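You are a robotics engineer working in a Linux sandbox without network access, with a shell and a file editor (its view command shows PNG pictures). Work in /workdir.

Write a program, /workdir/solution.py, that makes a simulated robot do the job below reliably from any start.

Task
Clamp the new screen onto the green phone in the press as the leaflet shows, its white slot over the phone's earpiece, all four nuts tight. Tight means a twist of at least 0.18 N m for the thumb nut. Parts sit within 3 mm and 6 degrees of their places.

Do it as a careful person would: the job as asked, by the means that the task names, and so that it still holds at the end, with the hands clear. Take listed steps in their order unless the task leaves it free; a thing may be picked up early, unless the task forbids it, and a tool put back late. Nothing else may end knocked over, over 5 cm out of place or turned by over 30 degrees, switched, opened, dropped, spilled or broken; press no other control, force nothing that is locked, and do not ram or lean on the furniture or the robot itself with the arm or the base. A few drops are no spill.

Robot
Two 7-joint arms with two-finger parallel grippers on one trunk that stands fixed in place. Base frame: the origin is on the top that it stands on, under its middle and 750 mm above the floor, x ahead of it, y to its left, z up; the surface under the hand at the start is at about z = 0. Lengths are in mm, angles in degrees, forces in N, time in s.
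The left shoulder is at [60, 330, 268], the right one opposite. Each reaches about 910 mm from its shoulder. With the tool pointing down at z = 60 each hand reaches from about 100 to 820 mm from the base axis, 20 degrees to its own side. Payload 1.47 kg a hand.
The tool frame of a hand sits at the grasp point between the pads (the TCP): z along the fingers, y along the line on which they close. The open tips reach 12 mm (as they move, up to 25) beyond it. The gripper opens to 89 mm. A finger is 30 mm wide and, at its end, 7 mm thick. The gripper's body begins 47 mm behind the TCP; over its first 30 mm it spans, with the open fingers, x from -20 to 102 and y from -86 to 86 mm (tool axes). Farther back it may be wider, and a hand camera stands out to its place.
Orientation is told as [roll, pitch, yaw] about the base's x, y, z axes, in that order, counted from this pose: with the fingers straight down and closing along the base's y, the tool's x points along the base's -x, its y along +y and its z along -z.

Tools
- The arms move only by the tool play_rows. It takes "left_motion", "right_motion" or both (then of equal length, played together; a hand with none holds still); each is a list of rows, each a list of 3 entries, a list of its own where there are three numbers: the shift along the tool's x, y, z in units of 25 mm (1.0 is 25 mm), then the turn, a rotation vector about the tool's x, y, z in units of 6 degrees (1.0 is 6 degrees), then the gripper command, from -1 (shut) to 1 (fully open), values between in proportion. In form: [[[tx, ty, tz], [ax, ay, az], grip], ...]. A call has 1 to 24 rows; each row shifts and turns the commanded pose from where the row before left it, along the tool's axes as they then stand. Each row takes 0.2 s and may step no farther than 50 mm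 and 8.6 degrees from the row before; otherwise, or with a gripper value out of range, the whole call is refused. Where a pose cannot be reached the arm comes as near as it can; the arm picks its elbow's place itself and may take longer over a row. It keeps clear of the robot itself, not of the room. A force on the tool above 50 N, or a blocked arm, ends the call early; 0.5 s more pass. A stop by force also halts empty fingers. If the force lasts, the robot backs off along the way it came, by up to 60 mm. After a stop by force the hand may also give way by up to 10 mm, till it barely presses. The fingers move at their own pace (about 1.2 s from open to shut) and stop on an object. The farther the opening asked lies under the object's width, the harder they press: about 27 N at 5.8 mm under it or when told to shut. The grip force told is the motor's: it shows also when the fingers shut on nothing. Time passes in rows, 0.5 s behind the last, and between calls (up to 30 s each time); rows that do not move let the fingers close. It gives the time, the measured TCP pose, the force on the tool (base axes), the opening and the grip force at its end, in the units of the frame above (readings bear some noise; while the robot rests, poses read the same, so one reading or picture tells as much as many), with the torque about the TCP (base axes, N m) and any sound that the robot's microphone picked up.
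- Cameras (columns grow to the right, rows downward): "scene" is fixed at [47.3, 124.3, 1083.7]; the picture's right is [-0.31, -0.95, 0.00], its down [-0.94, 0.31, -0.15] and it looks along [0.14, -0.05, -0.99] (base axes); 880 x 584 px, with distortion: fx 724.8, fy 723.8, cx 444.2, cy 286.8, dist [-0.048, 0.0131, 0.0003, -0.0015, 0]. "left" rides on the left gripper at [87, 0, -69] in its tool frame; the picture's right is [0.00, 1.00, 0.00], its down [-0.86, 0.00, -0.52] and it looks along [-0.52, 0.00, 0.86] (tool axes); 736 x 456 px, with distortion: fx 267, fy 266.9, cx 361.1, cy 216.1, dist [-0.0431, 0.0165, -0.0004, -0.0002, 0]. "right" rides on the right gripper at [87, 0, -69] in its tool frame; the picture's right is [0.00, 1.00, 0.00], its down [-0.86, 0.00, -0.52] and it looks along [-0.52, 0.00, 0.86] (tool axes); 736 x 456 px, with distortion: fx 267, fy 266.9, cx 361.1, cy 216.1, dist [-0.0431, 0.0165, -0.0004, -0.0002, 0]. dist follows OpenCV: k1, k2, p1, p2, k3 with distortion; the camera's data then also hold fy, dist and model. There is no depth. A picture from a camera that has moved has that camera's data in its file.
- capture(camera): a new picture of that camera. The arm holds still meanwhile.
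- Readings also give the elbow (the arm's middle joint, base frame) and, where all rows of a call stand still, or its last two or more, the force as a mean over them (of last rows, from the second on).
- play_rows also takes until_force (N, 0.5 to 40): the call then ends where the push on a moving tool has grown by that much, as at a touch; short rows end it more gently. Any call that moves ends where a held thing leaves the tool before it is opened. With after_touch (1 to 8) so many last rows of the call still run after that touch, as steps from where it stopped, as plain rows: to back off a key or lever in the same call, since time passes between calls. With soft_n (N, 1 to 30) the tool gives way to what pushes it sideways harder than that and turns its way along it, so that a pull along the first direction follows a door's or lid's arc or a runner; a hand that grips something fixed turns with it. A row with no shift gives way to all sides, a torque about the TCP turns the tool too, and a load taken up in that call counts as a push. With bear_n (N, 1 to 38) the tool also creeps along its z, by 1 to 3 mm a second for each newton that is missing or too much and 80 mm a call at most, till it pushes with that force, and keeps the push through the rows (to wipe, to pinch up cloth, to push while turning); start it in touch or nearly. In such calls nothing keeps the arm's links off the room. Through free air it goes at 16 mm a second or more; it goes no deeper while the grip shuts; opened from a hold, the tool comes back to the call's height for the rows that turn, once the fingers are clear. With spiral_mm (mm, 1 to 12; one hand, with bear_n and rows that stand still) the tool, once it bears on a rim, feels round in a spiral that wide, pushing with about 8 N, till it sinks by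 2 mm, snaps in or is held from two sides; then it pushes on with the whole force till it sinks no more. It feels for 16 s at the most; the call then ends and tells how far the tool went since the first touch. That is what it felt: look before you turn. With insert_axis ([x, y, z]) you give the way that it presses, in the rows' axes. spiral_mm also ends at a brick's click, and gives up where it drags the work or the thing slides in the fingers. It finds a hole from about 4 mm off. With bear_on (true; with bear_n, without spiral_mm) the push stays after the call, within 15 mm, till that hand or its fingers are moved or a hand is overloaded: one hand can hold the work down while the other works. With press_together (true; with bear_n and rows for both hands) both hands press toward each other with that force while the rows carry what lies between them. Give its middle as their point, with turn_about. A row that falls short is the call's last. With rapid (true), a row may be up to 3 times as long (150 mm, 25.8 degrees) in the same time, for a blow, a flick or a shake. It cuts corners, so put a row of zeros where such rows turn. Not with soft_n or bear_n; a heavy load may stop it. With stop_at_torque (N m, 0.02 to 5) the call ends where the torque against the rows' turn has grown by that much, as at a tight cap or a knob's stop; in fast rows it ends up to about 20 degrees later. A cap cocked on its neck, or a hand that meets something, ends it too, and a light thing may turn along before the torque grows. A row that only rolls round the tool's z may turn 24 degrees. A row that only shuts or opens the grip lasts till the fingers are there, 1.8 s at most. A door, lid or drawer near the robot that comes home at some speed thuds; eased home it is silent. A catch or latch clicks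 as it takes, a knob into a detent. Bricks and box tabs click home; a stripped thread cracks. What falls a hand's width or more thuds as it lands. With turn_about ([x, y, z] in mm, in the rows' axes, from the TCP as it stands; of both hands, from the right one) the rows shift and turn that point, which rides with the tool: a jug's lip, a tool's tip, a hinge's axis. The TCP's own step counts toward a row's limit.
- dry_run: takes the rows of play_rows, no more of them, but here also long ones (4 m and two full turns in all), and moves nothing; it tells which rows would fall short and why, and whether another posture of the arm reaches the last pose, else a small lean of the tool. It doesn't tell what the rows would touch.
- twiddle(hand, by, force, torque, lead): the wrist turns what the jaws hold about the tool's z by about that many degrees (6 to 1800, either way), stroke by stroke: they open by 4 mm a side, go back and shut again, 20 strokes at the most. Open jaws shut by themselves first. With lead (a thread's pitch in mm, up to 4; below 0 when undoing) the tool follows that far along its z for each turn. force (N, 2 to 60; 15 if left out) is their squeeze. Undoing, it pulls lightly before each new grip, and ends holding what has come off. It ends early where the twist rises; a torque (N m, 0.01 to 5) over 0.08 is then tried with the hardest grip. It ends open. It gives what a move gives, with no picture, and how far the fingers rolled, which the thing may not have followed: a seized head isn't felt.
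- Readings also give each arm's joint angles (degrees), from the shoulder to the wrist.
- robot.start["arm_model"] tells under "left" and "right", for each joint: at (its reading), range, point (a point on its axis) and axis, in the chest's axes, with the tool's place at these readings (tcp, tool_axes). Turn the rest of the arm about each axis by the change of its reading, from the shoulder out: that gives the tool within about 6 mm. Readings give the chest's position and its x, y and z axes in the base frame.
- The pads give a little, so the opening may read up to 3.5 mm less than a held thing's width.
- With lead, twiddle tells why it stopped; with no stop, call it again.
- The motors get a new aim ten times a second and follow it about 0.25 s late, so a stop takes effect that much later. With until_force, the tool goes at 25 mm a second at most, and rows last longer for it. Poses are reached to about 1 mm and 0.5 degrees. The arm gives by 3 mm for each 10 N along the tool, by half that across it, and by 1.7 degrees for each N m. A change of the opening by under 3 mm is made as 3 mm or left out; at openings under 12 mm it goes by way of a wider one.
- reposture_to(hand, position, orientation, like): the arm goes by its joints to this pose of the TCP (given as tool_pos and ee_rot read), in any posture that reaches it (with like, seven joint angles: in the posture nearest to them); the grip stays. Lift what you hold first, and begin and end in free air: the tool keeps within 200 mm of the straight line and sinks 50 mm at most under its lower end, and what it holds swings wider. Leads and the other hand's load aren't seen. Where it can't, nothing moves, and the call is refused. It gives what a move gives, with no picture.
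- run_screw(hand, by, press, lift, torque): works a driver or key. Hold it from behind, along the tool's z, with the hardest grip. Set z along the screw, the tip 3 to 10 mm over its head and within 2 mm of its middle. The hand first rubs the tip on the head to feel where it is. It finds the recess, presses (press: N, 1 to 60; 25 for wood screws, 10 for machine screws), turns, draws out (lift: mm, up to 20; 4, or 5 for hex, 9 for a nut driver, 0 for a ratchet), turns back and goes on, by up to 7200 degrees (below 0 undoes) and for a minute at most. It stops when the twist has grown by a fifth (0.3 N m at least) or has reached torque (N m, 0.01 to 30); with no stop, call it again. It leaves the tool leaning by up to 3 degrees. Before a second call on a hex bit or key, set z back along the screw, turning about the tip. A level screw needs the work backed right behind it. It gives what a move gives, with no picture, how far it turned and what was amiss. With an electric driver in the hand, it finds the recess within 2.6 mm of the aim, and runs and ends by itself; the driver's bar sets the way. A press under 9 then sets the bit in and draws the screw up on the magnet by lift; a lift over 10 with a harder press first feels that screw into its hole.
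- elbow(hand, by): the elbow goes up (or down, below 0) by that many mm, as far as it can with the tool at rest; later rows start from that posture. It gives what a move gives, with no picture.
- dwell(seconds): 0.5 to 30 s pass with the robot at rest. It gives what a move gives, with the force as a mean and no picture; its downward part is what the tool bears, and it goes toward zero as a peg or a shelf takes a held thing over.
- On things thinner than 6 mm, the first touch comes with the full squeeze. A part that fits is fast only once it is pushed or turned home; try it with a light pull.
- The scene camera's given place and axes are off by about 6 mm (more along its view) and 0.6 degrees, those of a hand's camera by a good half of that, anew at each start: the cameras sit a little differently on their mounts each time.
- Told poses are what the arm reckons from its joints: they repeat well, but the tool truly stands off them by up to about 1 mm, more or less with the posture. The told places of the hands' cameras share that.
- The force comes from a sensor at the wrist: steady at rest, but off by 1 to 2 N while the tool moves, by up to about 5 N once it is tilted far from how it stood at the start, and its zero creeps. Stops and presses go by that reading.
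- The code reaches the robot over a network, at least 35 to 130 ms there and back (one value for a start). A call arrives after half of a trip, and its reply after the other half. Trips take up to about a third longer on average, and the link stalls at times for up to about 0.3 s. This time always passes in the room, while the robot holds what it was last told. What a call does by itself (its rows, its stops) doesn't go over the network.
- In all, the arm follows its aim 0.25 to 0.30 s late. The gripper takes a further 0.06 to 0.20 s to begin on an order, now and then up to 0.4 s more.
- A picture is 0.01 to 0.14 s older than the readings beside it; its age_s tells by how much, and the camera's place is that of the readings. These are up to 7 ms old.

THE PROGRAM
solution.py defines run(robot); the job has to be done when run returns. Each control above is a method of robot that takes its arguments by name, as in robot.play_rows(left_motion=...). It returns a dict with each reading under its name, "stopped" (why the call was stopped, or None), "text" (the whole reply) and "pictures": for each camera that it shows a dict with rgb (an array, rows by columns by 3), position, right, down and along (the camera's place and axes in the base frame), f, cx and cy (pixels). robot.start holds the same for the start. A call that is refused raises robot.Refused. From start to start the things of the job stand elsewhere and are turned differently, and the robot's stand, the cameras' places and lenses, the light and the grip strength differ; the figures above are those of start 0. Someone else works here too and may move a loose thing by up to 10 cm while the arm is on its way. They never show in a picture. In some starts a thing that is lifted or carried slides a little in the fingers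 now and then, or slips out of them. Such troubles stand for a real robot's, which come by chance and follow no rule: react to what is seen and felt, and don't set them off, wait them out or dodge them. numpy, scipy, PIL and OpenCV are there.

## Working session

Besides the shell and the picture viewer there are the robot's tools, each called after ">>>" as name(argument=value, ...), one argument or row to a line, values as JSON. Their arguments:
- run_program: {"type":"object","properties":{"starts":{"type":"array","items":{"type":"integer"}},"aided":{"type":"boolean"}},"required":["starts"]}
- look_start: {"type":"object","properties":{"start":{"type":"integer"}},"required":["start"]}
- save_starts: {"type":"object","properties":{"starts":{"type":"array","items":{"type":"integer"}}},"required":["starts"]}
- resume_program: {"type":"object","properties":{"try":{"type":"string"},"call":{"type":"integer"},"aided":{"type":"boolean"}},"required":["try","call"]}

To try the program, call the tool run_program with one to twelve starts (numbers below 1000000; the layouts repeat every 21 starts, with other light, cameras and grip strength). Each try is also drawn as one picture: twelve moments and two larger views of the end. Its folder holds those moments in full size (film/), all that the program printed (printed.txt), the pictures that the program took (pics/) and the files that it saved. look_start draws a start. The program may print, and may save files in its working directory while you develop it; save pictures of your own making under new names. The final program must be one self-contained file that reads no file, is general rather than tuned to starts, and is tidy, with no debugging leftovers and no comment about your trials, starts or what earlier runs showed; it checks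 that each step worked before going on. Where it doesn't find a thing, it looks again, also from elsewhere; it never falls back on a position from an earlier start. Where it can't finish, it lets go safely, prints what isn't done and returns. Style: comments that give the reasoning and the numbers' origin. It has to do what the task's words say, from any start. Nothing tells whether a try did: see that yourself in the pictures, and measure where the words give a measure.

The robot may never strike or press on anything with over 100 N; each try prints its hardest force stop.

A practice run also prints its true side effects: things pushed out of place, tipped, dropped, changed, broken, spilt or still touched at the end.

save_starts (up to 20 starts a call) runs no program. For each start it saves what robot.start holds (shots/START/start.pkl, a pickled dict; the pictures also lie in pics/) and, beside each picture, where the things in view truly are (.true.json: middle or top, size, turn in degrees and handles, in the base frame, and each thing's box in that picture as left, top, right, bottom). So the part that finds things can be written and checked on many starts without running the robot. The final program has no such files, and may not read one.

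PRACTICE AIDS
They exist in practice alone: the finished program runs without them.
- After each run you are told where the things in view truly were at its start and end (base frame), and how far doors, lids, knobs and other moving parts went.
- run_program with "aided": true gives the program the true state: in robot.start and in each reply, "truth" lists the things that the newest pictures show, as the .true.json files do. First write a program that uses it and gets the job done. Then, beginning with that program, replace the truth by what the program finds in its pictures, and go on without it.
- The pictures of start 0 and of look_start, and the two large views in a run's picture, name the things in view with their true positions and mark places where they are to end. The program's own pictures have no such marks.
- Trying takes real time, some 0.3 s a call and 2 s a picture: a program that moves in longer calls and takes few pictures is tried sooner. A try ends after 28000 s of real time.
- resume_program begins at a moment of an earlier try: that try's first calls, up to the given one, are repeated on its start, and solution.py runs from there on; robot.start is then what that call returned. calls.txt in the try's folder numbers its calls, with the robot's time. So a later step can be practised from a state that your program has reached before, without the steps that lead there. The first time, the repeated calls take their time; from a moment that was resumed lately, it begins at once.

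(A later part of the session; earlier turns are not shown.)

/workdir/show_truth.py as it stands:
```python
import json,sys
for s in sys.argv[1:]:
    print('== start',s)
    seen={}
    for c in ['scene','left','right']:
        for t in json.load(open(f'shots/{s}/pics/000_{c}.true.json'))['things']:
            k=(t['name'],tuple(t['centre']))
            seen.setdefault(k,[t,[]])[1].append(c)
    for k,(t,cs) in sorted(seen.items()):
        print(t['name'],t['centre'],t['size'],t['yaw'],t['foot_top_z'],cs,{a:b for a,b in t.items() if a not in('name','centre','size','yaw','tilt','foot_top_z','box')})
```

View /tmp/m3.png

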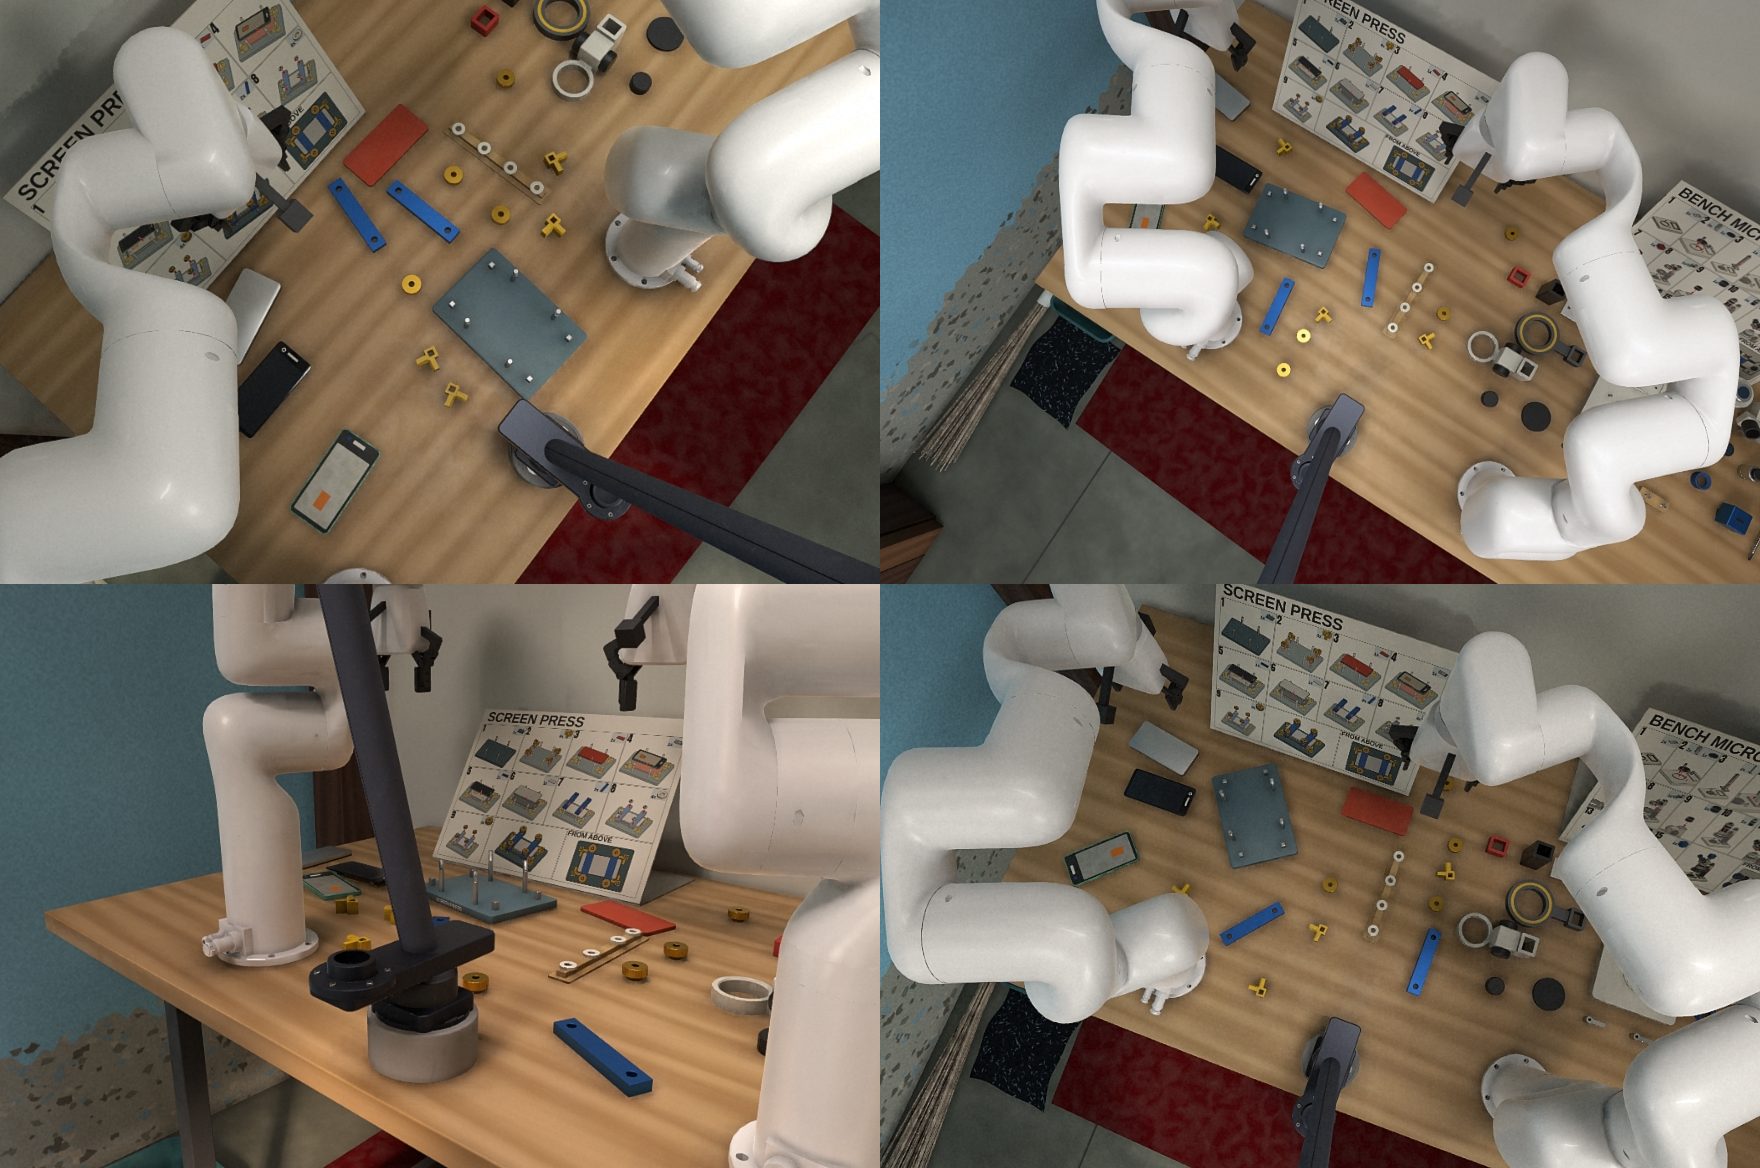

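>>> save_starts(
  starts=[20,21,22,33,42,63],
)

```text
shots/20: start.pkl, pics/000_scene.true.json, pics/000_right.true.json, pics/000_left.true.json
shots/21: start.pkl, pics/000_scene.true.json, pics/000_right.true.json, pics/000_left.true.json
shots/22: start.pkl, pics/000_scene.true.json, pics/000_right.true.json, pics/000_left.true.json
shots/33: start.pkl, pics/000_scene.true.json, pics/000_right.true.json, pics/000_left.true.json
shots/42: start.pkl, pics/000_scene.true.json, pics/000_right.true.json, pics/000_left.true.json
shots/63: start.pkl, pics/000_scene.true.json, pics/000_right.true.json, pics/000_left.true.json
```

```bash
cd /workdir; python3 show_truth.py 21 42 22 33 12 20| cut -c1-110;  python3 -c "
import pickle,json,numpy as np
for s in [0,21,42,63,1,22,12,33,20]:
    d=pickle.load(open(f'shots/{s}/start.pkl','rb'))
    p=d['pictures']
    print(s,d['left_tool_pos'],d['right_tool_pos'],'cam',p['scene']['position'],p['left']['f'],p['left']['cx'],p['left']['cy'],p['left']['dist'],p['right']['f'],p['right']['cx'], p['left']['position']-np.array(d['left_tool_pos']),p['left']['along'])
"
```

```text
== start 21
clamp bar [160.0, -99.0, 6.0] [24.0, 124.0, 12.0] 131.0 [0.0, 12.0] ['scene', 'left', 'right'] {}
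clamp bar [287.0, 52.0, 6.0] [24.0, 124.0, 12.0] 159.0 [0.0, 12.0] ['scene', 'left', 'right'] {}
corner stop [88.0, 110.0, 10.0] [32.0, 32.0, 19.0] 123.0 [0.0, 19.0] ['scene', 'left', 'right'] {}
corner stop [187.0, 290.0, 10.0] [32.0, 32.0, 19.0] -121.0 [0.0, 19.0] ['scene', 'left', 'right'] {}
corner stop [203.0, 222.0, 10.0] [32.0, 32.0, 19.0] -112.0 [0.0, 19.0] ['scene', 'left', 'right'] {}
corner stop [317.0, 479.0, 10.0] [32.0, 32.0, 19.0] -166.0 [0.0, 19.0] ['scene', 'left', 'right'] {}
new screen [354.0, 380.0, 13.0] [131.0, 61.0, 2.0] -90.0 [12.0, 14.0] ['scene', 'left', 'right'] {}
press base [397.0, 226.0, 32.0] [190.0, 130.0, 64.0] -5.0 [0.0, 64.0] ['scene', 'left', 'right'] {}
press plate [504.0, 427.0, 5.0] [132.0, 62.0, 10.0] 178.0 [0.0, 10.0] ['scene', 'left', 'right'] {}
silicone pad [440.0, 57.0, 3.0] [132.0, 62.0, 6.0] -71.0 [0.0, 6.0] ['scene', 'left', 'right'] {}
thick washer [242.0, -97.0, 12.0] [20.0, 20.0, 4.0] -90.0 [10.0, 14.0] ['scene', 'left', 'right'] {}
thick washer [292.0, -97.0, 12.0] [20.0, 20.0, 4.0] -90.0 [10.0, 14.0] ['scene', 'left', 'right'] {}
thick washer [342.0, -97.0, 12.0] [20.0, 20.0, 4.0] -90.0 [10.0, 14.0] ['scene', 'left', 'right'] {}
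thick washer [392.0, -97.0, 12.0] [20.0, 20.0, 4.0] -90.0 [10.0, 14.0] ['scene', 'left', 'right'] {}
thumb nut [188.0, -211.0, 8.0] [28.0, 27.0, 16.0] 48.0 [0.0, 16.0] ['scene', 'left', 'right'] {}
thumb nut [451.0, -81.0, 8.0] [28.0, 27.0, 16.0] 16.0 [0.0, 16.0] ['scene', 'left', 'right'] {}
== start 42
clamp bar [160.0, -99.0, 6.0] [24.0, 124.0, 12.0] 131.0 [0.0, 12.0] ['scene', 'left', 'right'] {}
clamp bar [287.0, 52.0, 6.0] [24.0, 124.0, 12.0] 159.0 [0.0, 12.0] ['scene', 'left', 'right'] {}
corner stop [88.0, 110.0, 10.0] [32.0, 32.0, 19.0] 123.0 [0.0, 19.0] ['scene', 'left', 'right'] {}
corner stop [187.0, 290.0, 10.0] [32.0, 32.0, 19.0] -121.0 [0.0, 19.0] ['scene', 'left', 'right'] {}
corner stop [203.0, 222.0, 10.0] [32.0, 32.0, 19.0] -112.0 [0.0, 19.0] ['scene', 'left', 'right'] {}
corner stop [317.0, 479.0, 10.0] [32.0, 32.0, 19.0] -166.0 [0.0, 19.0] ['scene', 'left', 'right'] {}
new screen [354.0, 380.0, 13.0] [131.0, 61.0, 2.0] -90.0 [12.0, 14.0] ['scene', 'left', 'right'] {}
press base [397.0, 226.0, 32.0] [190.0, 130.0, 64.0] -5.0 [0.0, 64.0] ['scene', 'left', 'right'] {}
press plate [504.0, 427.0, 5.0] [132.0, 62.0, 10.0] 178.0 [0.0, 10.0] ['scene', 'left', 'right'] {}
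silicone pad [440.0, 57.0, 3.0] [132.0, 62.0, 6.0] -71.0 [0.0, 6.0] ['scene', 'left', 'right'] {}
thick washer [242.0, -97.0, 12.0] [20.0, 20.0, 4.0] -90.0 [10.0, 14.0] ['scene', 'left', 'right'] {}
thick washer [292.0, -97.0, 12.0] [20.0, 20.0, 4.0] -90.0 [10.0, 14.0] ['scene', 'left', 'right'] {}
thick washer [342.0, -97.0, 12.0] [20.0, 20.0, 4.0] -90.0 [10.0, 14.0] ['scene', 'left', 'right'] {}
thick washer [392.0, -97.0, 12.0] [20.0, 20.0, 4.0] -90.0 [10.0, 14.0] ['scene', 'left', 'right'] {}
thumb nut [188.0, -211.0, 8.0] [28.0, 27.0, 16.0] 48.0 [0.0, 16.0] ['scene', 'left', 'right'] {}
thumb nut [451.0, -81.0, 8.0] [28.0, 27.0, 16.0] 16.0 [0.0, 16.0] ['scene', 'left', 'right'] {}
== start 22
clamp bar [68.0, 203.0, 6.0] [24.0, 124.0, 12.0] -108.0 [0.0, 12.0] ['scene', 'left', 'right'] {}
clamp bar [337.0, 225.0, 6.0] [24.0, 124.0, 12.0] -90.0 [0.0, 12.0] ['scene', 'left', 'right'] {}
corner stop [174.0, 385.0, 10.0] [32.0, 32.0, 19.0] -38.0 [0.0, 19.0] ['scene', 'left', 'right'] {}
corner stop [181.0, 451.0, 10.0] [32.0, 32.0, 19.0] 180.0 [0.0, 19.0] ['scene', 'left', 'right'] {}
corner stop [303.0, 169.0, 10.0] [32.0, 32.0, 19.0] -65.0 [0.0, 19.0] ['scene', 'left', 'right'] {}
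corner stop [435.0, 65.0, 10.0] [32.0, 32.0, 19.0] -86.0 [0.0, 19.0] ['scene', 'left', 'right'] {}
new screen [354.0, 580.0, 13.0] [131.0, 61.0, 2.0] -90.0 [12.0, 14.0] ['scene', 'left', 'right'] {}
press base [345.0, 363.0, 32.0] [190.0, 130.0, 64.0] 140.0 [0.0, 64.0] ['scene', 'left', 'right'] {}
press plate [440.0, 581.0, 5.0] [132.0, 62.0, 10.0] -111.0 [0.0, 10.0] ['scene', 'left', 'right'] {}
screenless phone [159.0, 569.0, 4.0] [134.0, 64.0, 8.0] -176.0 [0.0, 8.0] ['scene', 'left', 'right'] {}
silicone pad [462.0, 165.0, 3.0] [132.0, 62.0, 6.0] -88.0 [0.0, 6.0] ['scene', 'left', 'right'] {}
thick washer [242.0, 103.0, 12.0] [20.0, 20.0, 4.0] -90.0 [10.0, 14.0] ['scene', 'left', 'right'] {}
thick washer [306.0, 103.0, 12.0] [20.0, 20.0, 4.0] -92.0 [10.0, 14.0] ['scene', 'left', 'right'] {}
thick washer [342.0, 103.0, 12.0] [20.0, 20.0, 4.0] -90.0 [10.0, 14.0] ['scene', 'left', 'right'] {}
thick washer [392.0, 103.0, 12.0] [20.0, 20.0, 4.0] -90.0 [10.0, 14.0] ['scene', 'left', 'right'] {}
thumb nut [377.0, -67.0, 8.0] [28.0, 27.0, 16.0] 98.0 [0.0, 16.0] ['scene', 'left', 'right'] {}
== start 33
clamp bar [351.0, -162.0, 6.0] [24.0, 124.0, 12.0] -91.0 [0.0, 12.0] ['scene', 'left', 'right'] {}
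clamp bar [424.0, -96.0, 6.0] [24.0, 124.0, 12.0] -106.0 [0.0, 12.0] ['scene', 'left', 'right'] {}
corner stop [142.0, 21.0, 10.0] [32.0, 32.0, 19.0] -75.0 [0.0, 19.0] ['scene', 'left', 'right'] {}
corner stop [184.0, -262.0, 10.0] [32.0, 32.0, 19.0] -96.0 [0.0, 19.0] ['scene', 'left', 'right'] {}
corner stop [202.0, 6.0, 10.0] [32.0, 32.0, 19.0] -114.0 [0.0, 19.0] ['scene', 'left', 'right'] {}
corner stop [242.0, -351.0, 10.0] [32.0, 32.0, 19.0] -24.0 [0.0, 19.0] ['scene', 'left', 'right'] {}
new screen [354.0, 180.0, 13.0] [131.0, 61.0, 2.0] -90.0 [12.0, 14.0] ['scene', 'left', 'right'] {}
press base [148.0, -111.0, 32.0] [190.0, 130.0, 64.0] 175.0 [0.0, 64.0] ['scene', 'left', 'right'] {}
press plate [452.0, 125.0, 5.0] [132.0, 62.0, 10.0] -76.0 [0.0, 10.0] ['scene', 'left', 'right'] {}
screenless phone [198.0, 213.0, 4.0] [134.0, 64.0, 8.0] -85.0 [0.0, 8.0] ['scene', 'left', 'right'] {}
silicone pad [464.0, -210.0, 3.0] [132.0, 62.0, 6.0] -93.0 [0.0, 6.0] ['scene', 'left', 'right'] {}
thick washer [242.0, -297.0, 12.0] [20.0, 20.0, 4.0] -90.0 [10.0, 14.0] ['scene', 'left', 'right'] {}
thick washer [292.0, -297.0, 12.0] [20.0, 20.0, 4.0] -90.0 [10.0, 14.0] ['scene', 'left', 'right'] {}
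thick washer [342.0, -297.0, 12.0] [20.0, 20.0, 4.0] -90.0 [10.0, 14.0] ['scene', 'left', 'right'] {}
thick washer [392.0, -297.0, 12.0] [20.0, 20.0, 4.0] -90.0 [10.0, 14.0] ['scene', 'left', 'right'] {}
thumb nut [389.0, -410.0, 8.0] [28.0, 27.0, 16.0] 159.0 [0.0, 16.0] ['scene', 'left', 'right'] {}
== start 12
clamp bar [351.0, -162.0, 6.0] [24.0, 124.0, 12.0] -91.0 [0.0, 12.0] ['scene', 'left', 'right'] {}
clamp bar [424.0, -96.0, 6.0] [24.0, 124.0, 12.0] -106.0 [0.0, 12.0] ['scene', 'left', 'right'] {}
corner stop [142.0, 21.0, 10.0] [32.0, 32.0, 19.0] -75.0 [0.0, 19.0] ['scene', 'left', 'right'] {}
corner stop [184.0, -262.0, 10.0] [32.0, 32.0, 19.0] -96.0 [0.0, 19.0] ['scene', 'left', 'right'] {}
corner stop [202.0, 6.0, 10.0] [32.0, 32.0, 19.0] -114.0 [0.0, 19.0] ['scene', 'left', 'right'] {}
corner stop [242.0, -351.0, 10.0] [32.0, 32.0, 19.0] -24.0 [0.0, 19.0] ['scene', 'left', 'right'] {}
new screen [354.0, 180.0, 13.0] [131.0, 61.0, 2.0] -90.0 [12.0, 14.0] ['scene', 'left', 'right'] {}
press base [148.0, -111.0, 32.0] [190.0, 130.0, 64.0] 175.0 [0.0, 64.0] ['scene', 'left', 'right'] {}
press plate [452.0, 125.0, 5.0] [132.0, 62.0, 10.0] -76.0 [0.0, 10.0] ['scene', 'left', 'right'] {}
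screenless phone [198.0, 213.0, 4.0] [134.0, 64.0, 8.0] -85.0 [0.0, 8.0] ['scene', 'left', 'right'] {}
silicone pad [464.0, -210.0, 3.0] [132.0, 62.0, 6.0] -93.0 [0.0, 6.0] ['scene', 'left', 'right'] {}
thick washer [242.0, -297.0, 12.0] [20.0, 20.0, 4.0] -90.0 [10.0, 14.0] ['scene', 'left', 'right'] {}
thick washer [292.0, -297.0, 12.0] [20.0, 20.0, 4.0] -90.0 [10.0, 14.0] ['scene', 'left', 'right'] {}
thick washer [342.0, -297.0, 12.0] [20.0, 20.0, 4.0] -90.0 [10.0, 14.0] ['scene', 'left', 'right'] {}
thick washer [392.0, -297.0, 12.0] [20.0, 20.0, 4.0] -90.0 [10.0, 14.0] ['scene', 'left', 'right'] {}
thumb nut [389.0, -410.0, 8.0] [28.0, 27.0, 16.0] 159.0 [0.0, 16.0] ['scene', 'left', 'right'] {}
== start 20
clamp bar [274.0, -55.0, 6.0] [24.0, 124.0, 12.0] -89.0 [0.0, 12.0] ['scene', 'left', 'right'] {}
clamp bar [333.0, 55.0, 6.0] [24.0, 124.0, 12.0] -147.0 [0.0, 12.0] ['scene', 'left', 'right'] {}
corner stop [110.0, 127.0, 10.0] [32.0, 32.0, 19.0] -18.0 [0.0, 19.0] ['scene', 'left', 'right'] {}
corner stop [171.0, 283.0, 10.0] [32.0, 32.0, 19.0] 52.0 [0.0, 19.0] ['scene', 'left', 'right'] {}
corner stop [186.0, 148.0, 10.0] [32.0, 32.0, 19.0] -153.0 [0.0, 19.0] ['scene', 'left', 'right'] {}
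new screen [350.0, 382.0, 13.0] [131.0, 61.0, 2.0] -89.0 [12.0, 14.0] ['scene', 'left', 'right'] {}
press base [349.0, 207.0, 32.0] [190.0, 130.0, 64.0] 177.0 [0.0, 64.0] ['scene', 'left', 'right'] {}
press plate [535.0, 463.0, 5.0] [132.0, 62.0, 10.0] -111.0 [0.0, 10.0] ['scene', 'left', 'right'] {}
screenless phone [159.0, 458.0, 4.0] [134.0, 64.0, 8.0] -24.0 [0.0, 8.0] ['scene', 'left', 'right'] {}
silicone pad [459.0, -7.0, 3.0] [132.0, 62.0, 6.0] -85.0 [0.0, 6.0] ['scene', 'left', 'right'] {}
thick washer [242.0, -97.0, 12.0] [20.0, 20.0, 4.0] -90.0 [10.0, 14.0] ['scene', 'left', 'right'] {}
thick washer [292.0, -97.0, 12.0] [20.0, 20.0, 4.0] -90.0 [10.0, 14.0] ['scene', 'left', 'right'] {}
thick washer [342.0, -97.0, 12.0] [20.0, 20.0, 4.0] -90.0 [10.0, 14.0] ['scene', 'left', 'right'] {}
thick washer [392.0, -97.0, 12.0] [20.0, 20.0, 4.0] -90.0 [10.0, 14.0] ['scene', 'left', 'right'] {}
thumb nut [89.0, -186.0, 8.0] [28.0, 27.0, 16.0] -43.0 [0.0, 16.0] ['scene', 'left', 'right'] {}
thumb nut [375.0, -205.0, 8.0] [28.0, 27.0, 16.0] -80.0 [0.0, 16.0] ['scene', 'left', 'right'] {}
0 [397.2, 319.8, 307.0] [460.9, -45.2, 251.0] cam [  47.3  124.3 1083.7] 267.0 361.1 216.1 [-0.0431  0.0165 -0.0004 -0.0002  0.    ] 267.0 361.1 [-87.1  -0.1  70.1] [ 5.167e-01 -1.000e-04 -8.562e-01]
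21 [494.3, 438.3, 326.9] [389.1, -52.5, 297.0] cam [  64.2    3.9 1076.4] 267.0 361.1 216.1 [-0.0431  0.0165 -0.0004 -0.0002  0.    ] 267.0 361.1 [-86.7  -0.1  70.4] [ 5.179e-01  3.000e-04 -8.554e-01]
42 [465.8, 423.0, 274.4] [459.3, -54.4, 263.3] cam [ -44.9  121.  1057.4] 267.0 361.1 216.1 [-0.0431  0.0165 -0.0004 -0.0002  0.    ] 267.0 361.1 [-87.1   0.1  70.4] [ 0.5169  0.0014 -0.8561]
63 [448.8, 420.3, 314.4] [535.1, -11.2, 284.3] cam [  88.  -136.5 1047.3] 267.0 361.1 216.1 [-0.0431  0.0165 -0.0004 -0.0002  0.    ] 267.0 361.1 [-86.9  -0.1  70.6] [ 0.5171 -0.0023 -0.8559]
1 [405.9, 497.0, 265.0] [462.2, 12.1, 245.2] cam [  82.4  205.7 1099.8] 267.0 361.1 216.1 [-0.0431  0.0165 -0.0004 -0.0002  0.    ] 267.0 361.1 [-86.6  -0.2  70.2] [ 0.52    0.0028 -0.8542]
22 [419.0, 485.2, 250.0] [462.7, 14.0, 297.8] cam [-154.2 -367.8  730.1] 267.0 361.1 216.1 [-0.0431  0.0165 -0.0004 -0.0002  0.    ] 267.0 361.1 [-86.9  -0.2  70.2] [ 5.181e-01 -5.000e-04 -8.553e-01]
12 [463.1, 5.0, 256.6] [430.7, -419.0, 334.0] cam [ 111.3   87.  1045.1] 267.0 361.1 216.1 [-0.0431  0.0165 -0.0004 -0.0002  0.    ] 267.0 361.1 [-86.9  -0.2  70.6] [ 0.5189  0.0024 -0.8548]
33 [387.4, 58.7, 300.3] [483.6, -377.6, 272.1] cam [-92.1   3.4 784.9] 267.0 361.1 216.1 [-0.0431  0.0165 -0.0004 -0.0002  0.    ] 267.0 361.1 [-86.7  -0.1  70.4] [ 0.5188 -0.0015 -0.8549]
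20 [351.6, 429.2, 331.3] [494.7, -3.7, 255.4] cam [  66.2  219.9 1172.2] 267.0 361.1 216.1 [-0.0431  0.0165 -0.0004 -0.0002  0.    ] 267.0 361.1 [-86.9   0.3  70.3] [ 5.183e-01 -3.000e-04 -8.552e-01]
```

>>> look_start(
  start=17,
)

```text
time_s: 0.0
left_tool_pos: [381.8, 396.1, 306.3]
left_ee_rot: [0.1, 0.0, -0.1]
left_wrist_force: [0.0, 0.0, 0.0]
left_torque: [0.0, 0.0, 0.0]
left_gripper_width: 88.8
left_finger_force: 0.1
left_joint angles: [-55.6, -36.9, 32.9, 130.8, 19.2, 81.8, 148.9]
left_elbow: [4.1, 198.0, 528.8]
right_tool_pos: [461.0, 39.3, 267.8]
right_ee_rot: [0.0, 0.0, 0.0]
right_wrist_force: [0.0, 0.0, 0.0]
right_torque: [0.0, 0.0, 0.0]
right_gripper_width: 88.8
right_finger_force: 0.1
right_joint angles: [36.2, 13.5, 7.3, 93.6, -1.8, 73.0, -136.2]
right_elbow: [152.1, -254.1, 541.0]
chest position: [-0.1, 0.1, 268.0]
chest axes: [[1.0, 0.0, 0.0], [0.0, 1.0, 0.0], [0.0, 0.0, 1.0]]
head pan, tilt: [31.1, 62.6]
pictures: runs/003_start17/pics/000_scene.png, runs/003_start17/pics/000_right.png, runs/003_start17/pics/000_left.png
```

```bash
mkdir -p /workdir/dev; cd /workdir; cat > dev/mlib.py <<'E'
import numpy as np, cv2, pickle, time
from scipy.spatial.transform import Rotation as Rot
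R0=np.diag([-1.,1.,-1.])
def rpy(r,p,y): return Rot.from_euler('xyz',[r,p,y],degrees=True).as_matrix()@R0
def down(yaw,pitch=0.,roll=0.): return rpy(roll,pitch,yaw)
class B:
    def __init__(s,robot):
        s.r=robot; s.last=robot.start; s.grip={'left':1.,'right':1.}; s.log=[]
    def pose(s,h):
        return np.array(s.last[h+'_tool_pos'],float), rpy(*s.last[h+'_ee_rot'])
    def rows(s,h,p,R,grip=None,step=45.,turn=8.,frm=None):
        p0,Ra=frm or s.pose(h)
        g=s.grip[h] if grip is None else grip
        rv=Rot.from_matrix(Ra.T@R).as_rotvec()
        n=max(1,int(np.ceil(max(np.linalg.norm(p-p0)/step,np.degrees(np.linalg.norm(rv))/turn))))
        out=[];Rc=Ra
        for i in range(n):
            out.append([list(map(float,Rc.T@(p-p0)/n/25)),list(map(float,np.degrees(rv)/n/6)),float(g)])
            Rc=Rc@Rot.from_rotvec(rv/n).as_matrix()
        return out
    def play(s,h,rows,**k):
        for i in range(0,len(rows),24):
            s.last=s.r.play_rows(**{h+'_motion':rows[i:i+24]},**k)
            if s.last['stopped']: print('stopped',s.last['stopped']);break
        s.grip[h]=rows[-1][2]
        return s.last
    def go(s,h,p,R,grip=None,step=45.,turn=8.,**k):
        p=np.array(p,float)
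        s.play(h,s.rows(h,p,R,grip,step,turn),**k)
        q,Rq=s.pose(h)
        print(h,'t',s.last['time_s'],'at',q,'err',np.round(q-p,1),round(np.degrees(Rot.from_matrix(Rq.T@R).magnitude()),2),'j',s.last[h+'_joint angles'],'F',s.last[h+'_wrist_force'],'w',s.last[h+'_gripper_width'])
        return s.last
    def cap(s,c,tag=''):
        r=s.r.capture(camera=c)
        s.last=r
        s.log.append((tag,c,r))
        return r['pictures'][c]
    def save(s): pickle.dump(s.log,open('log.pkl','wb'))
E
cat > dev/mk.sh <<'E'
#!/bin/bash
cat /workdir/dev/mlib.py "$1" > /workdir/solution.py
E
chmod +x dev/mk.sh
cat > dev/e1.py <<'E'
def run(robot):
    b=B(robot)
    h='left'
    # leaflet stands at x~540.., slanted
    for y in (330,230,130):
        for (x,z) in ((560,190),(620,260)):
            b.go(h,[x,y,z],down(0,-15))
            print(b.last['text'] if y==330 else '', b.last.get('pictures',{}).keys())
            b.cap(h)
        if y==230: b.go('right',[400,-300,300],down(0))
    b.go(h,[450,226,200],down(0,0)); b.cap(h)
    b.go(h,[397,226,100],down(0,0)); b.cap(h)
    b.go(h,[397,226,100],down(90,0)); b.cap(h)
    print(b.last['text'])
    b.save()
E
dev/mk.sh dev/e1.py
```

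```text
(no output)
```

>>> run_program(
  starts=[0],
  aided=true,
)

```text
start 0: the program crashed; ended at 2 s after 2 calls; force stops 0; side effects: none; picture: runs/004_start0/film.png
truly, at the start (base frame, mm): press base middle [397.0, 226.0, 32.0], turned -5.0 degrees; corner stop middle [88.0, 110.0, 10.0], turned 123.0 degrees; corner stop middle [187.0, 290.0, 10.0], turned -121.0 degrees; corner stop middle [317.0, 479.0, 10.0], turned -166.0 degrees; corner stop middle [203.0, 222.0, 10.0], turned -112.0 degrees; silicone pad middle [440.0, 57.0, 3.0], turned -71.0 degrees; screenless phone middle [202.0, 449.0, 4.0], turned -115.0 degrees; new screen middle [354.0, 380.0, 13.0], turned -90.0 degrees; press plate middle [504.0, 427.0, 5.0], turned 178.0 degrees; clamp bar middle [287.0, 52.0, 6.0], turned 159.0 degrees; clamp bar middle [160.0, -99.0, 6.0], turned 131.0 degrees; thick washer middle [242.0, -97.0, 12.0], turned -90.0 degrees; thick washer middle [292.0, -97.0, 12.0], turned -90.0 degrees; thick washer middle [342.0, -97.0, 12.0], turned -90.0 degrees; thick washer middle [392.0, -97.0, 12.0], turned -90.0 degrees; thumb nut middle [451.0, -81.0, 8.0], turned 16.0 degrees
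truly, at the end (base frame, mm): press base middle [397.0, 226.0, 32.0], turned -5.0 degrees; corner stop middle [88.0, 110.0, 10.0], turned 123.0 degrees; corner stop middle [187.0, 290.0, 10.0], turned -121.0 degrees; corner stop middle [317.0, 479.0, 10.0], turned -166.0 degrees; corner stop middle [203.0, 222.0, 10.0], turned -112.0 degrees; silicone pad middle [440.0, 57.0, 3.0], turned -71.0 degrees; screenless phone middle [202.0, 449.0, 4.0], turned -115.0 degrees; new screen middle [354.0, 380.0, 13.0], turned -90.0 degrees; press plate middle [504.0, 427.0, 5.0], turned 178.0 degrees; clamp bar middle [287.0, 52.0, 6.0], turned 159.0 degrees; clamp bar middle [160.0, -99.0, 6.0], turned 131.0 degrees; thick washer middle [242.0, -97.0, 12.0], turned -90.0 degrees; thick washer middle [292.0, -97.0, 12.0], turned -90.0 degrees; thick washer middle [342.0, -97.0, 12.0], turned -90.0 degrees; thick washer middle [392.0, -97.0, 12.0], turned -90.0 degrees; thumb nut middle [451.0, -81.0, 8.0], turned 16.0 degrees
left t 1.6 at [559.9 329.4 190.4] err [-0.1 -0.6  0.4] 0.5 j [95.5, -46.3, -82.6, 124.7, -59.2, 60.1, -139.6] F [-0.1, -0.4, -0.1] w 88.8
time_s: 1.6
left_tool_pos: [559.9, 329.4, 190.4]
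left_ee_rot: [0.3, -14.6, 0.0]
left_wrist_force: [-0.1, -0.4, -0.1]
left_torque: [0.04, -0.03, 0.01]
left_gripper_width: 88.8
left_finger_force: 0.0
left_joint angles: [95.5, -46.3, -82.6, 124.7, -59.2, 60.1, -139.6]
left_elbow: [131.9, 531.1, 475.1]
right_tool_pos: [460.9, -45.2, 251.0]
right_ee_rot: [0.0, 0.0, 0.0]
right_wrist_force: [-0.1, -0.2, -0.1]
right_torque: [0.02, -0.01, 0.0]
right_gripper_width: 88.8
right_finger_force: 0.1
right_joint angles: [21.3, 3.5, 14.4, 109.2, -1.0, 67.5, -143.9]
right_elbow: [119.2, -292.9, 557.1]
left joints allow a turn about the tool's z of: [40.0, -350.0]
chest position: [0.1, -0.1, 267.7]
chest axes: [[1.0, -0.0001, 0.0], [0.0001, 1.0, 0.0], [0.0, 0.0, 1.0]] dict_keys([])
Traceback (most recent call last):
  File "solution.py", line 45, in run
    b.go(h,[x,y,z],down(0,-15))
    ~~~~^^^^^^^^^^^^^^^^^^^^^^^
  File "solution.py", line 29, in go
    s.play(h,s.rows(h,p,R,grip,step,turn),**k)
             ~~~~~~^^^^^^^^^^^^^^^^^^^^^^
  File "solution.py", line 12, in rows
    p0,Ra=frm or s.pose(h)
                 ~~~~~~^^^
  File "solution.py", line 10, in pose
    return np.array(s.last[h+'_tool_pos'],float), rpy(*s.last[h+'_ee_rot'])
                    ~~~~~~^^^^^^^^^^^^^^^
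KeyError: 'left_tool_pos'
```

```bash
cd /workdir; python3 - <<'E'
s=open('dev/mlib.py').read()
s=s.replace("        s.last=r\n        s.log.append((tag,c,r))","        s.log.append((tag,c,r,{k:v for k,v in s.last.items() if k!='pictures'}))")
open('dev/mlib.py','w').write(s)
E
sed -i "s/print(b.last\['text'\] if y==330 else '', b.last.get('pictures',{}).keys())/pass/; s/^    print(b.last\['text'\])/    print(b.log[-1][2]['text'], b.log[-1][2].keys())/" dev/e1.py; dev/mk.sh dev/e1.py; ls runs/004_start0 runs/004_start0/*
```

```text
runs/004_start0/calls.txt
runs/004_start0/film.png
runs/004_start0/printed.txt
runs/004_start0/solution.py

runs/004_start0:
calls.txt
film
film.png
pics
printed.txt
solution.py

runs/004_start0/film:
00_0s.png
01_0s.png
02_0s.png
03_0s.png
04_0s.png
05_0s.png
06_2s.png
07_2s.png
08_2s.png
09_2s.png
10_2s.png
11_2s.png

runs/004_start0/pics:
000_left.json
000_left.png
000_right.json
000_right.png
000_scene.json
000_scene.png
002_left.json
002_left.png
```

>>> run_program(
  starts=[0],
  aided=true,
)

```text
start 0: the program ran to its end; ended at 17 s after 19 calls; force stops 0; side effects: none; picture: runs/005_start0/film.png
truly, at the start (base frame, mm): press base middle [397.0, 226.0, 32.0], turned -5.0 degrees; corner stop middle [88.0, 110.0, 10.0], turned 123.0 degrees; corner stop middle [187.0, 290.0, 10.0], turned -121.0 degrees; corner stop middle [317.0, 479.0, 10.0], turned -166.0 degrees; corner stop middle [203.0, 222.0, 10.0], turned -112.0 degrees; silicone pad middle [440.0, 57.0, 3.0], turned -71.0 degrees; screenless phone middle [202.0, 449.0, 4.0], turned -115.0 degrees; new screen middle [354.0, 380.0, 13.0], turned -90.0 degrees; press plate middle [504.0, 427.0, 5.0], turned 178.0 degrees;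 clamp bar middle [287.0, 52.0, 6.0], turned 159.0 degrees; clamp bar middle [160.0, -99.0, 6.0], turned 131.0 degrees; thick washer middle [242.0, -97.0, 12.0], turned -90.0 degrees; thick washer middle [292.0, -97.0, 12.0], turned -90.0 degrees; thick washer middle [342.0, -97.0, 12.0], turned -90.0 degrees; thick washer middle [392.0, -97.0, 12.0], turned -90.0 degrees; thumb nut middle [451.0, -81.0, 8.0], turned 16.0 degrees
truly, at the end (base frame, mm): press base middle [397.0, 226.0, 32.0], turned -5.0 degrees; corner stop middle [88.0, 110.0, 10.0], turned 123.0 degrees; corner stop middle [187.0, 290.0, 10.0], turned -121.0 degrees; corner stop middle [317.0, 479.0, 10.0], turned -166.0 degrees; corner stop middle [203.0, 222.0, 10.0], turned -112.0 degrees; silicone pad middle [440.0, 57.0, 3.0], turned -71.0 degrees; screenless phone middle [202.0, 449.0, 4.0], turned -115.0 degrees; new screen middle [354.0, 380.0, 13.0], turned -90.0 degrees; press plate middle [504.0, 427.0, 5.0], turned 178.0 degrees; clamp bar middle [287.0, 52.0, 6.0], turned 159.0 degrees; clamp bar middle [160.0, -99.0, 6.0], turned 131.0 degrees; thick washer middle [242.0, -97.0, 12.0], turned -90.0 degrees; thick washer middle [292.0, -97.0, 12.0], turned -90.0 degrees; thick washer middle [342.0, -97.0, 12.0], turned -90.0 degrees; thick washer middle [392.0, -97.0, 12.0], turned -90.0 degrees; thumb nut middle [451.0, -81.0, 8.0], turned 16.0 degrees
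left t 1.8 at [560.3 329.5 190.2] err [ 0.3 -0.5  0.2] 0.27 j [95.4, -46.6, -82.6, 124.9, -59.7, 60.0, -139.4] F [0.0, 0.0, -0.1] w 88.8
left t 3.1 at [619.1 330.3 259.6] err [-0.9  0.3 -0.4] 0.14 j [107.5, -44.6, -86.0, 106.1, -53.5, 68.8, -146.1] F [-0.2, -0.2, -0.2] w 88.8
left t 4.6 at [560.3 229.8 190.1] err [ 0.3 -0.2  0.1] 0.26 j [109.6, -41.0, -85.8, 122.9, -57.4, 58.3, -129.2] F [-0.2, -0.3, -0.1] w 88.8
left t 5.9 at [619.6 230.1 260.2] err [-0.4  0.1  0.2] 0.69 j [120.7, -41.1, -89.8, 104.0, -51.7, 68.0, -137.4] F [0.2, -0.2, -0.1] w 88.8
right t 8.6 at [ 400.2 -300.1  300.3] err [ 0.2 -0.1  0.3] 0.0 j [10.3, -26.9, -4.2, 130.6, -2.0, 76.3, -173.0] F [0.1, 0.4, 0.1] w 88.8
left t 10.0 at [559.8 129.9 189.4] err [-0.2 -0.1 -0.6] 0.14 j [129.6, -38.8, -93.4, 116.1, -56.7, 59.7, -119.4] F [0.0, -0.3, -0.1] w 88.8
left t 11.2 at [620.2 130.7 260.8] err [0.2 0.7 0.8] 0.14 j [139.6, -40.6, -97.1, 96.5, -52.7, 70.8, -128.6] F [0.4, -0.1, 0.1] w 88.8
left t 12.9 at [449.7 225.5 200.3] err [-0.3 -0.5  0.3] 0.46 j [99.4, -46.0, -70.5, 130.1, -45.1, 74.7, -128.8] F [-0.1, 0.0, -0.1] w 88.8
left t 14.2 at [396.6 225.2  99.6] err [-0.4 -0.8 -0.4] 0.22 j [96.7, -46.8, -78.6, 146.5, -54.9, 60.7, -121.7] F [-0.4, -0.1, -0.3] w 88.8
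left t 17.3 at [397.4 226.1  99. ] err [ 0.4  0.1 -1. ] 0.37 j [87.6, -27.4, -72.0, 148.7, -36.7, 47.0, -45.1] F [0.0, 0.0, -0.1] w 88.8
taken dict_keys(['stopped', 'text', 'taken', 'truth', 'pictures'])
```

```bash
cd /workdir; ls runs/005_start0 runs/005_start0/pics; python3 -c "
from PIL import Image
import glob
fs=sorted(glob.glob('runs/005_start0/pics/*left.png'))[1:]
im=Image.new('RGB',(736*2,456*3))
for i,f in enumerate(fs[:6]):
    im.paste(Image.open(f).rotate(180),((i%2)*736,(i//2)*456))
im.save('/tmp/a.png')
"
```

```text
runs/005_start0:
calls.txt
film
film.png
log.pkl
pics
printed.txt
solution.py

runs/005_start0/pics:
000_left.json
000_left.png
000_right.json
000_right.png
000_scene.json
000_scene.png
002_left.json
002_left.png
004_left.json
004_left.png
006_left.json
006_left.png
009_left.json
009_left.png
012_left.json
012_left.png
015_left.json
015_left.png
017_left.json
017_left.png
019_left.json
019_left.png
022_left.json
022_left.png
```

View /tmp/a.png

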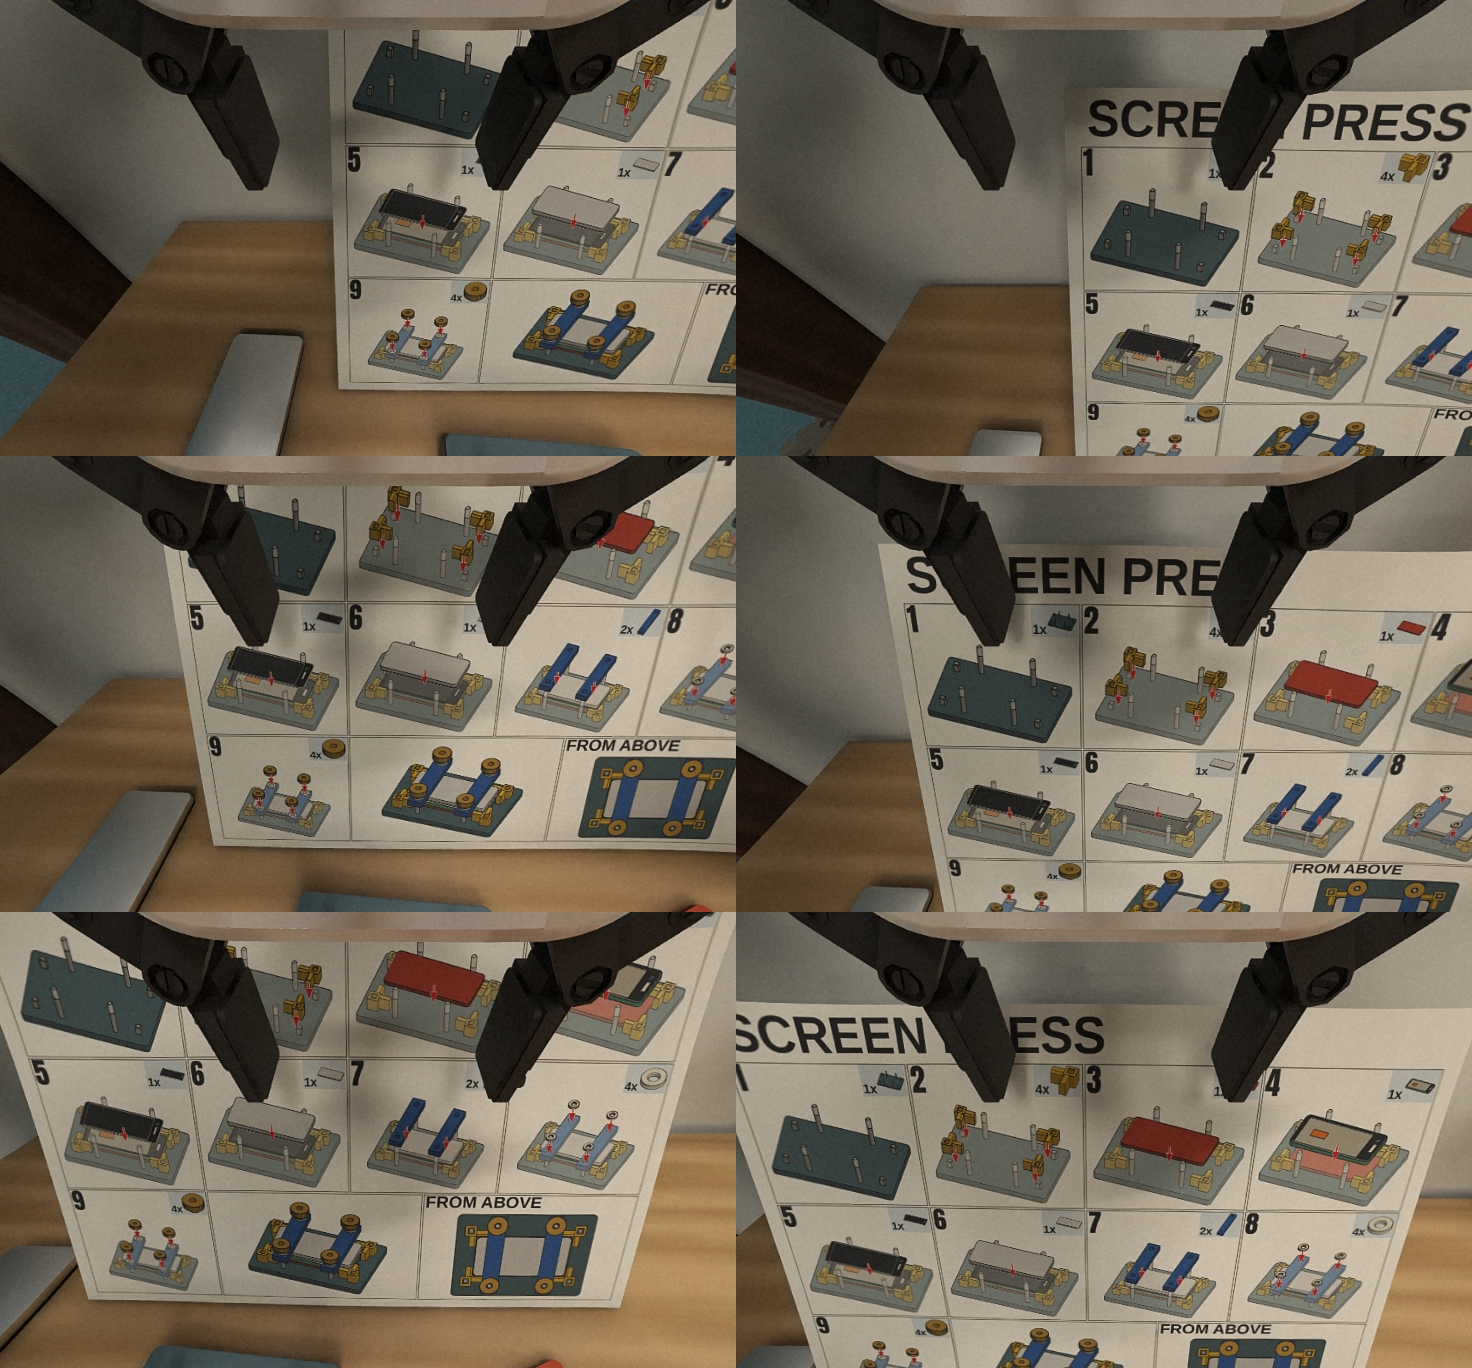

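```bash
cd /workdir; python3 -c "
from PIL import Image
a=Image.open('runs/005_start0/pics/012_left.png').rotate(180)
b=Image.open('runs/005_start0/pics/015_left.png').rotate(180)
im=Image.new('RGB',(1600,1100))
im.paste(a.crop((230,270,630,400)).resize((1600,520),Image.LANCZOS),(0,0))
im.paste(b.crop((20,150,720,300)).resize((1600,343),Image.LANCZOS),(0,520))
im.save('/tmp/a.png')
fs=['017','019','022']
im=Image.new('RGB',(736*2,456*2))
for i,f in enumerate(fs):
    im.paste(Image.open(f'runs/005_start0/pics/{f}_left.png').rotate(180),((i%2)*736,(i//2)*456))
im.save('/tmp/b.png')
"
```

```text
(no output)
```

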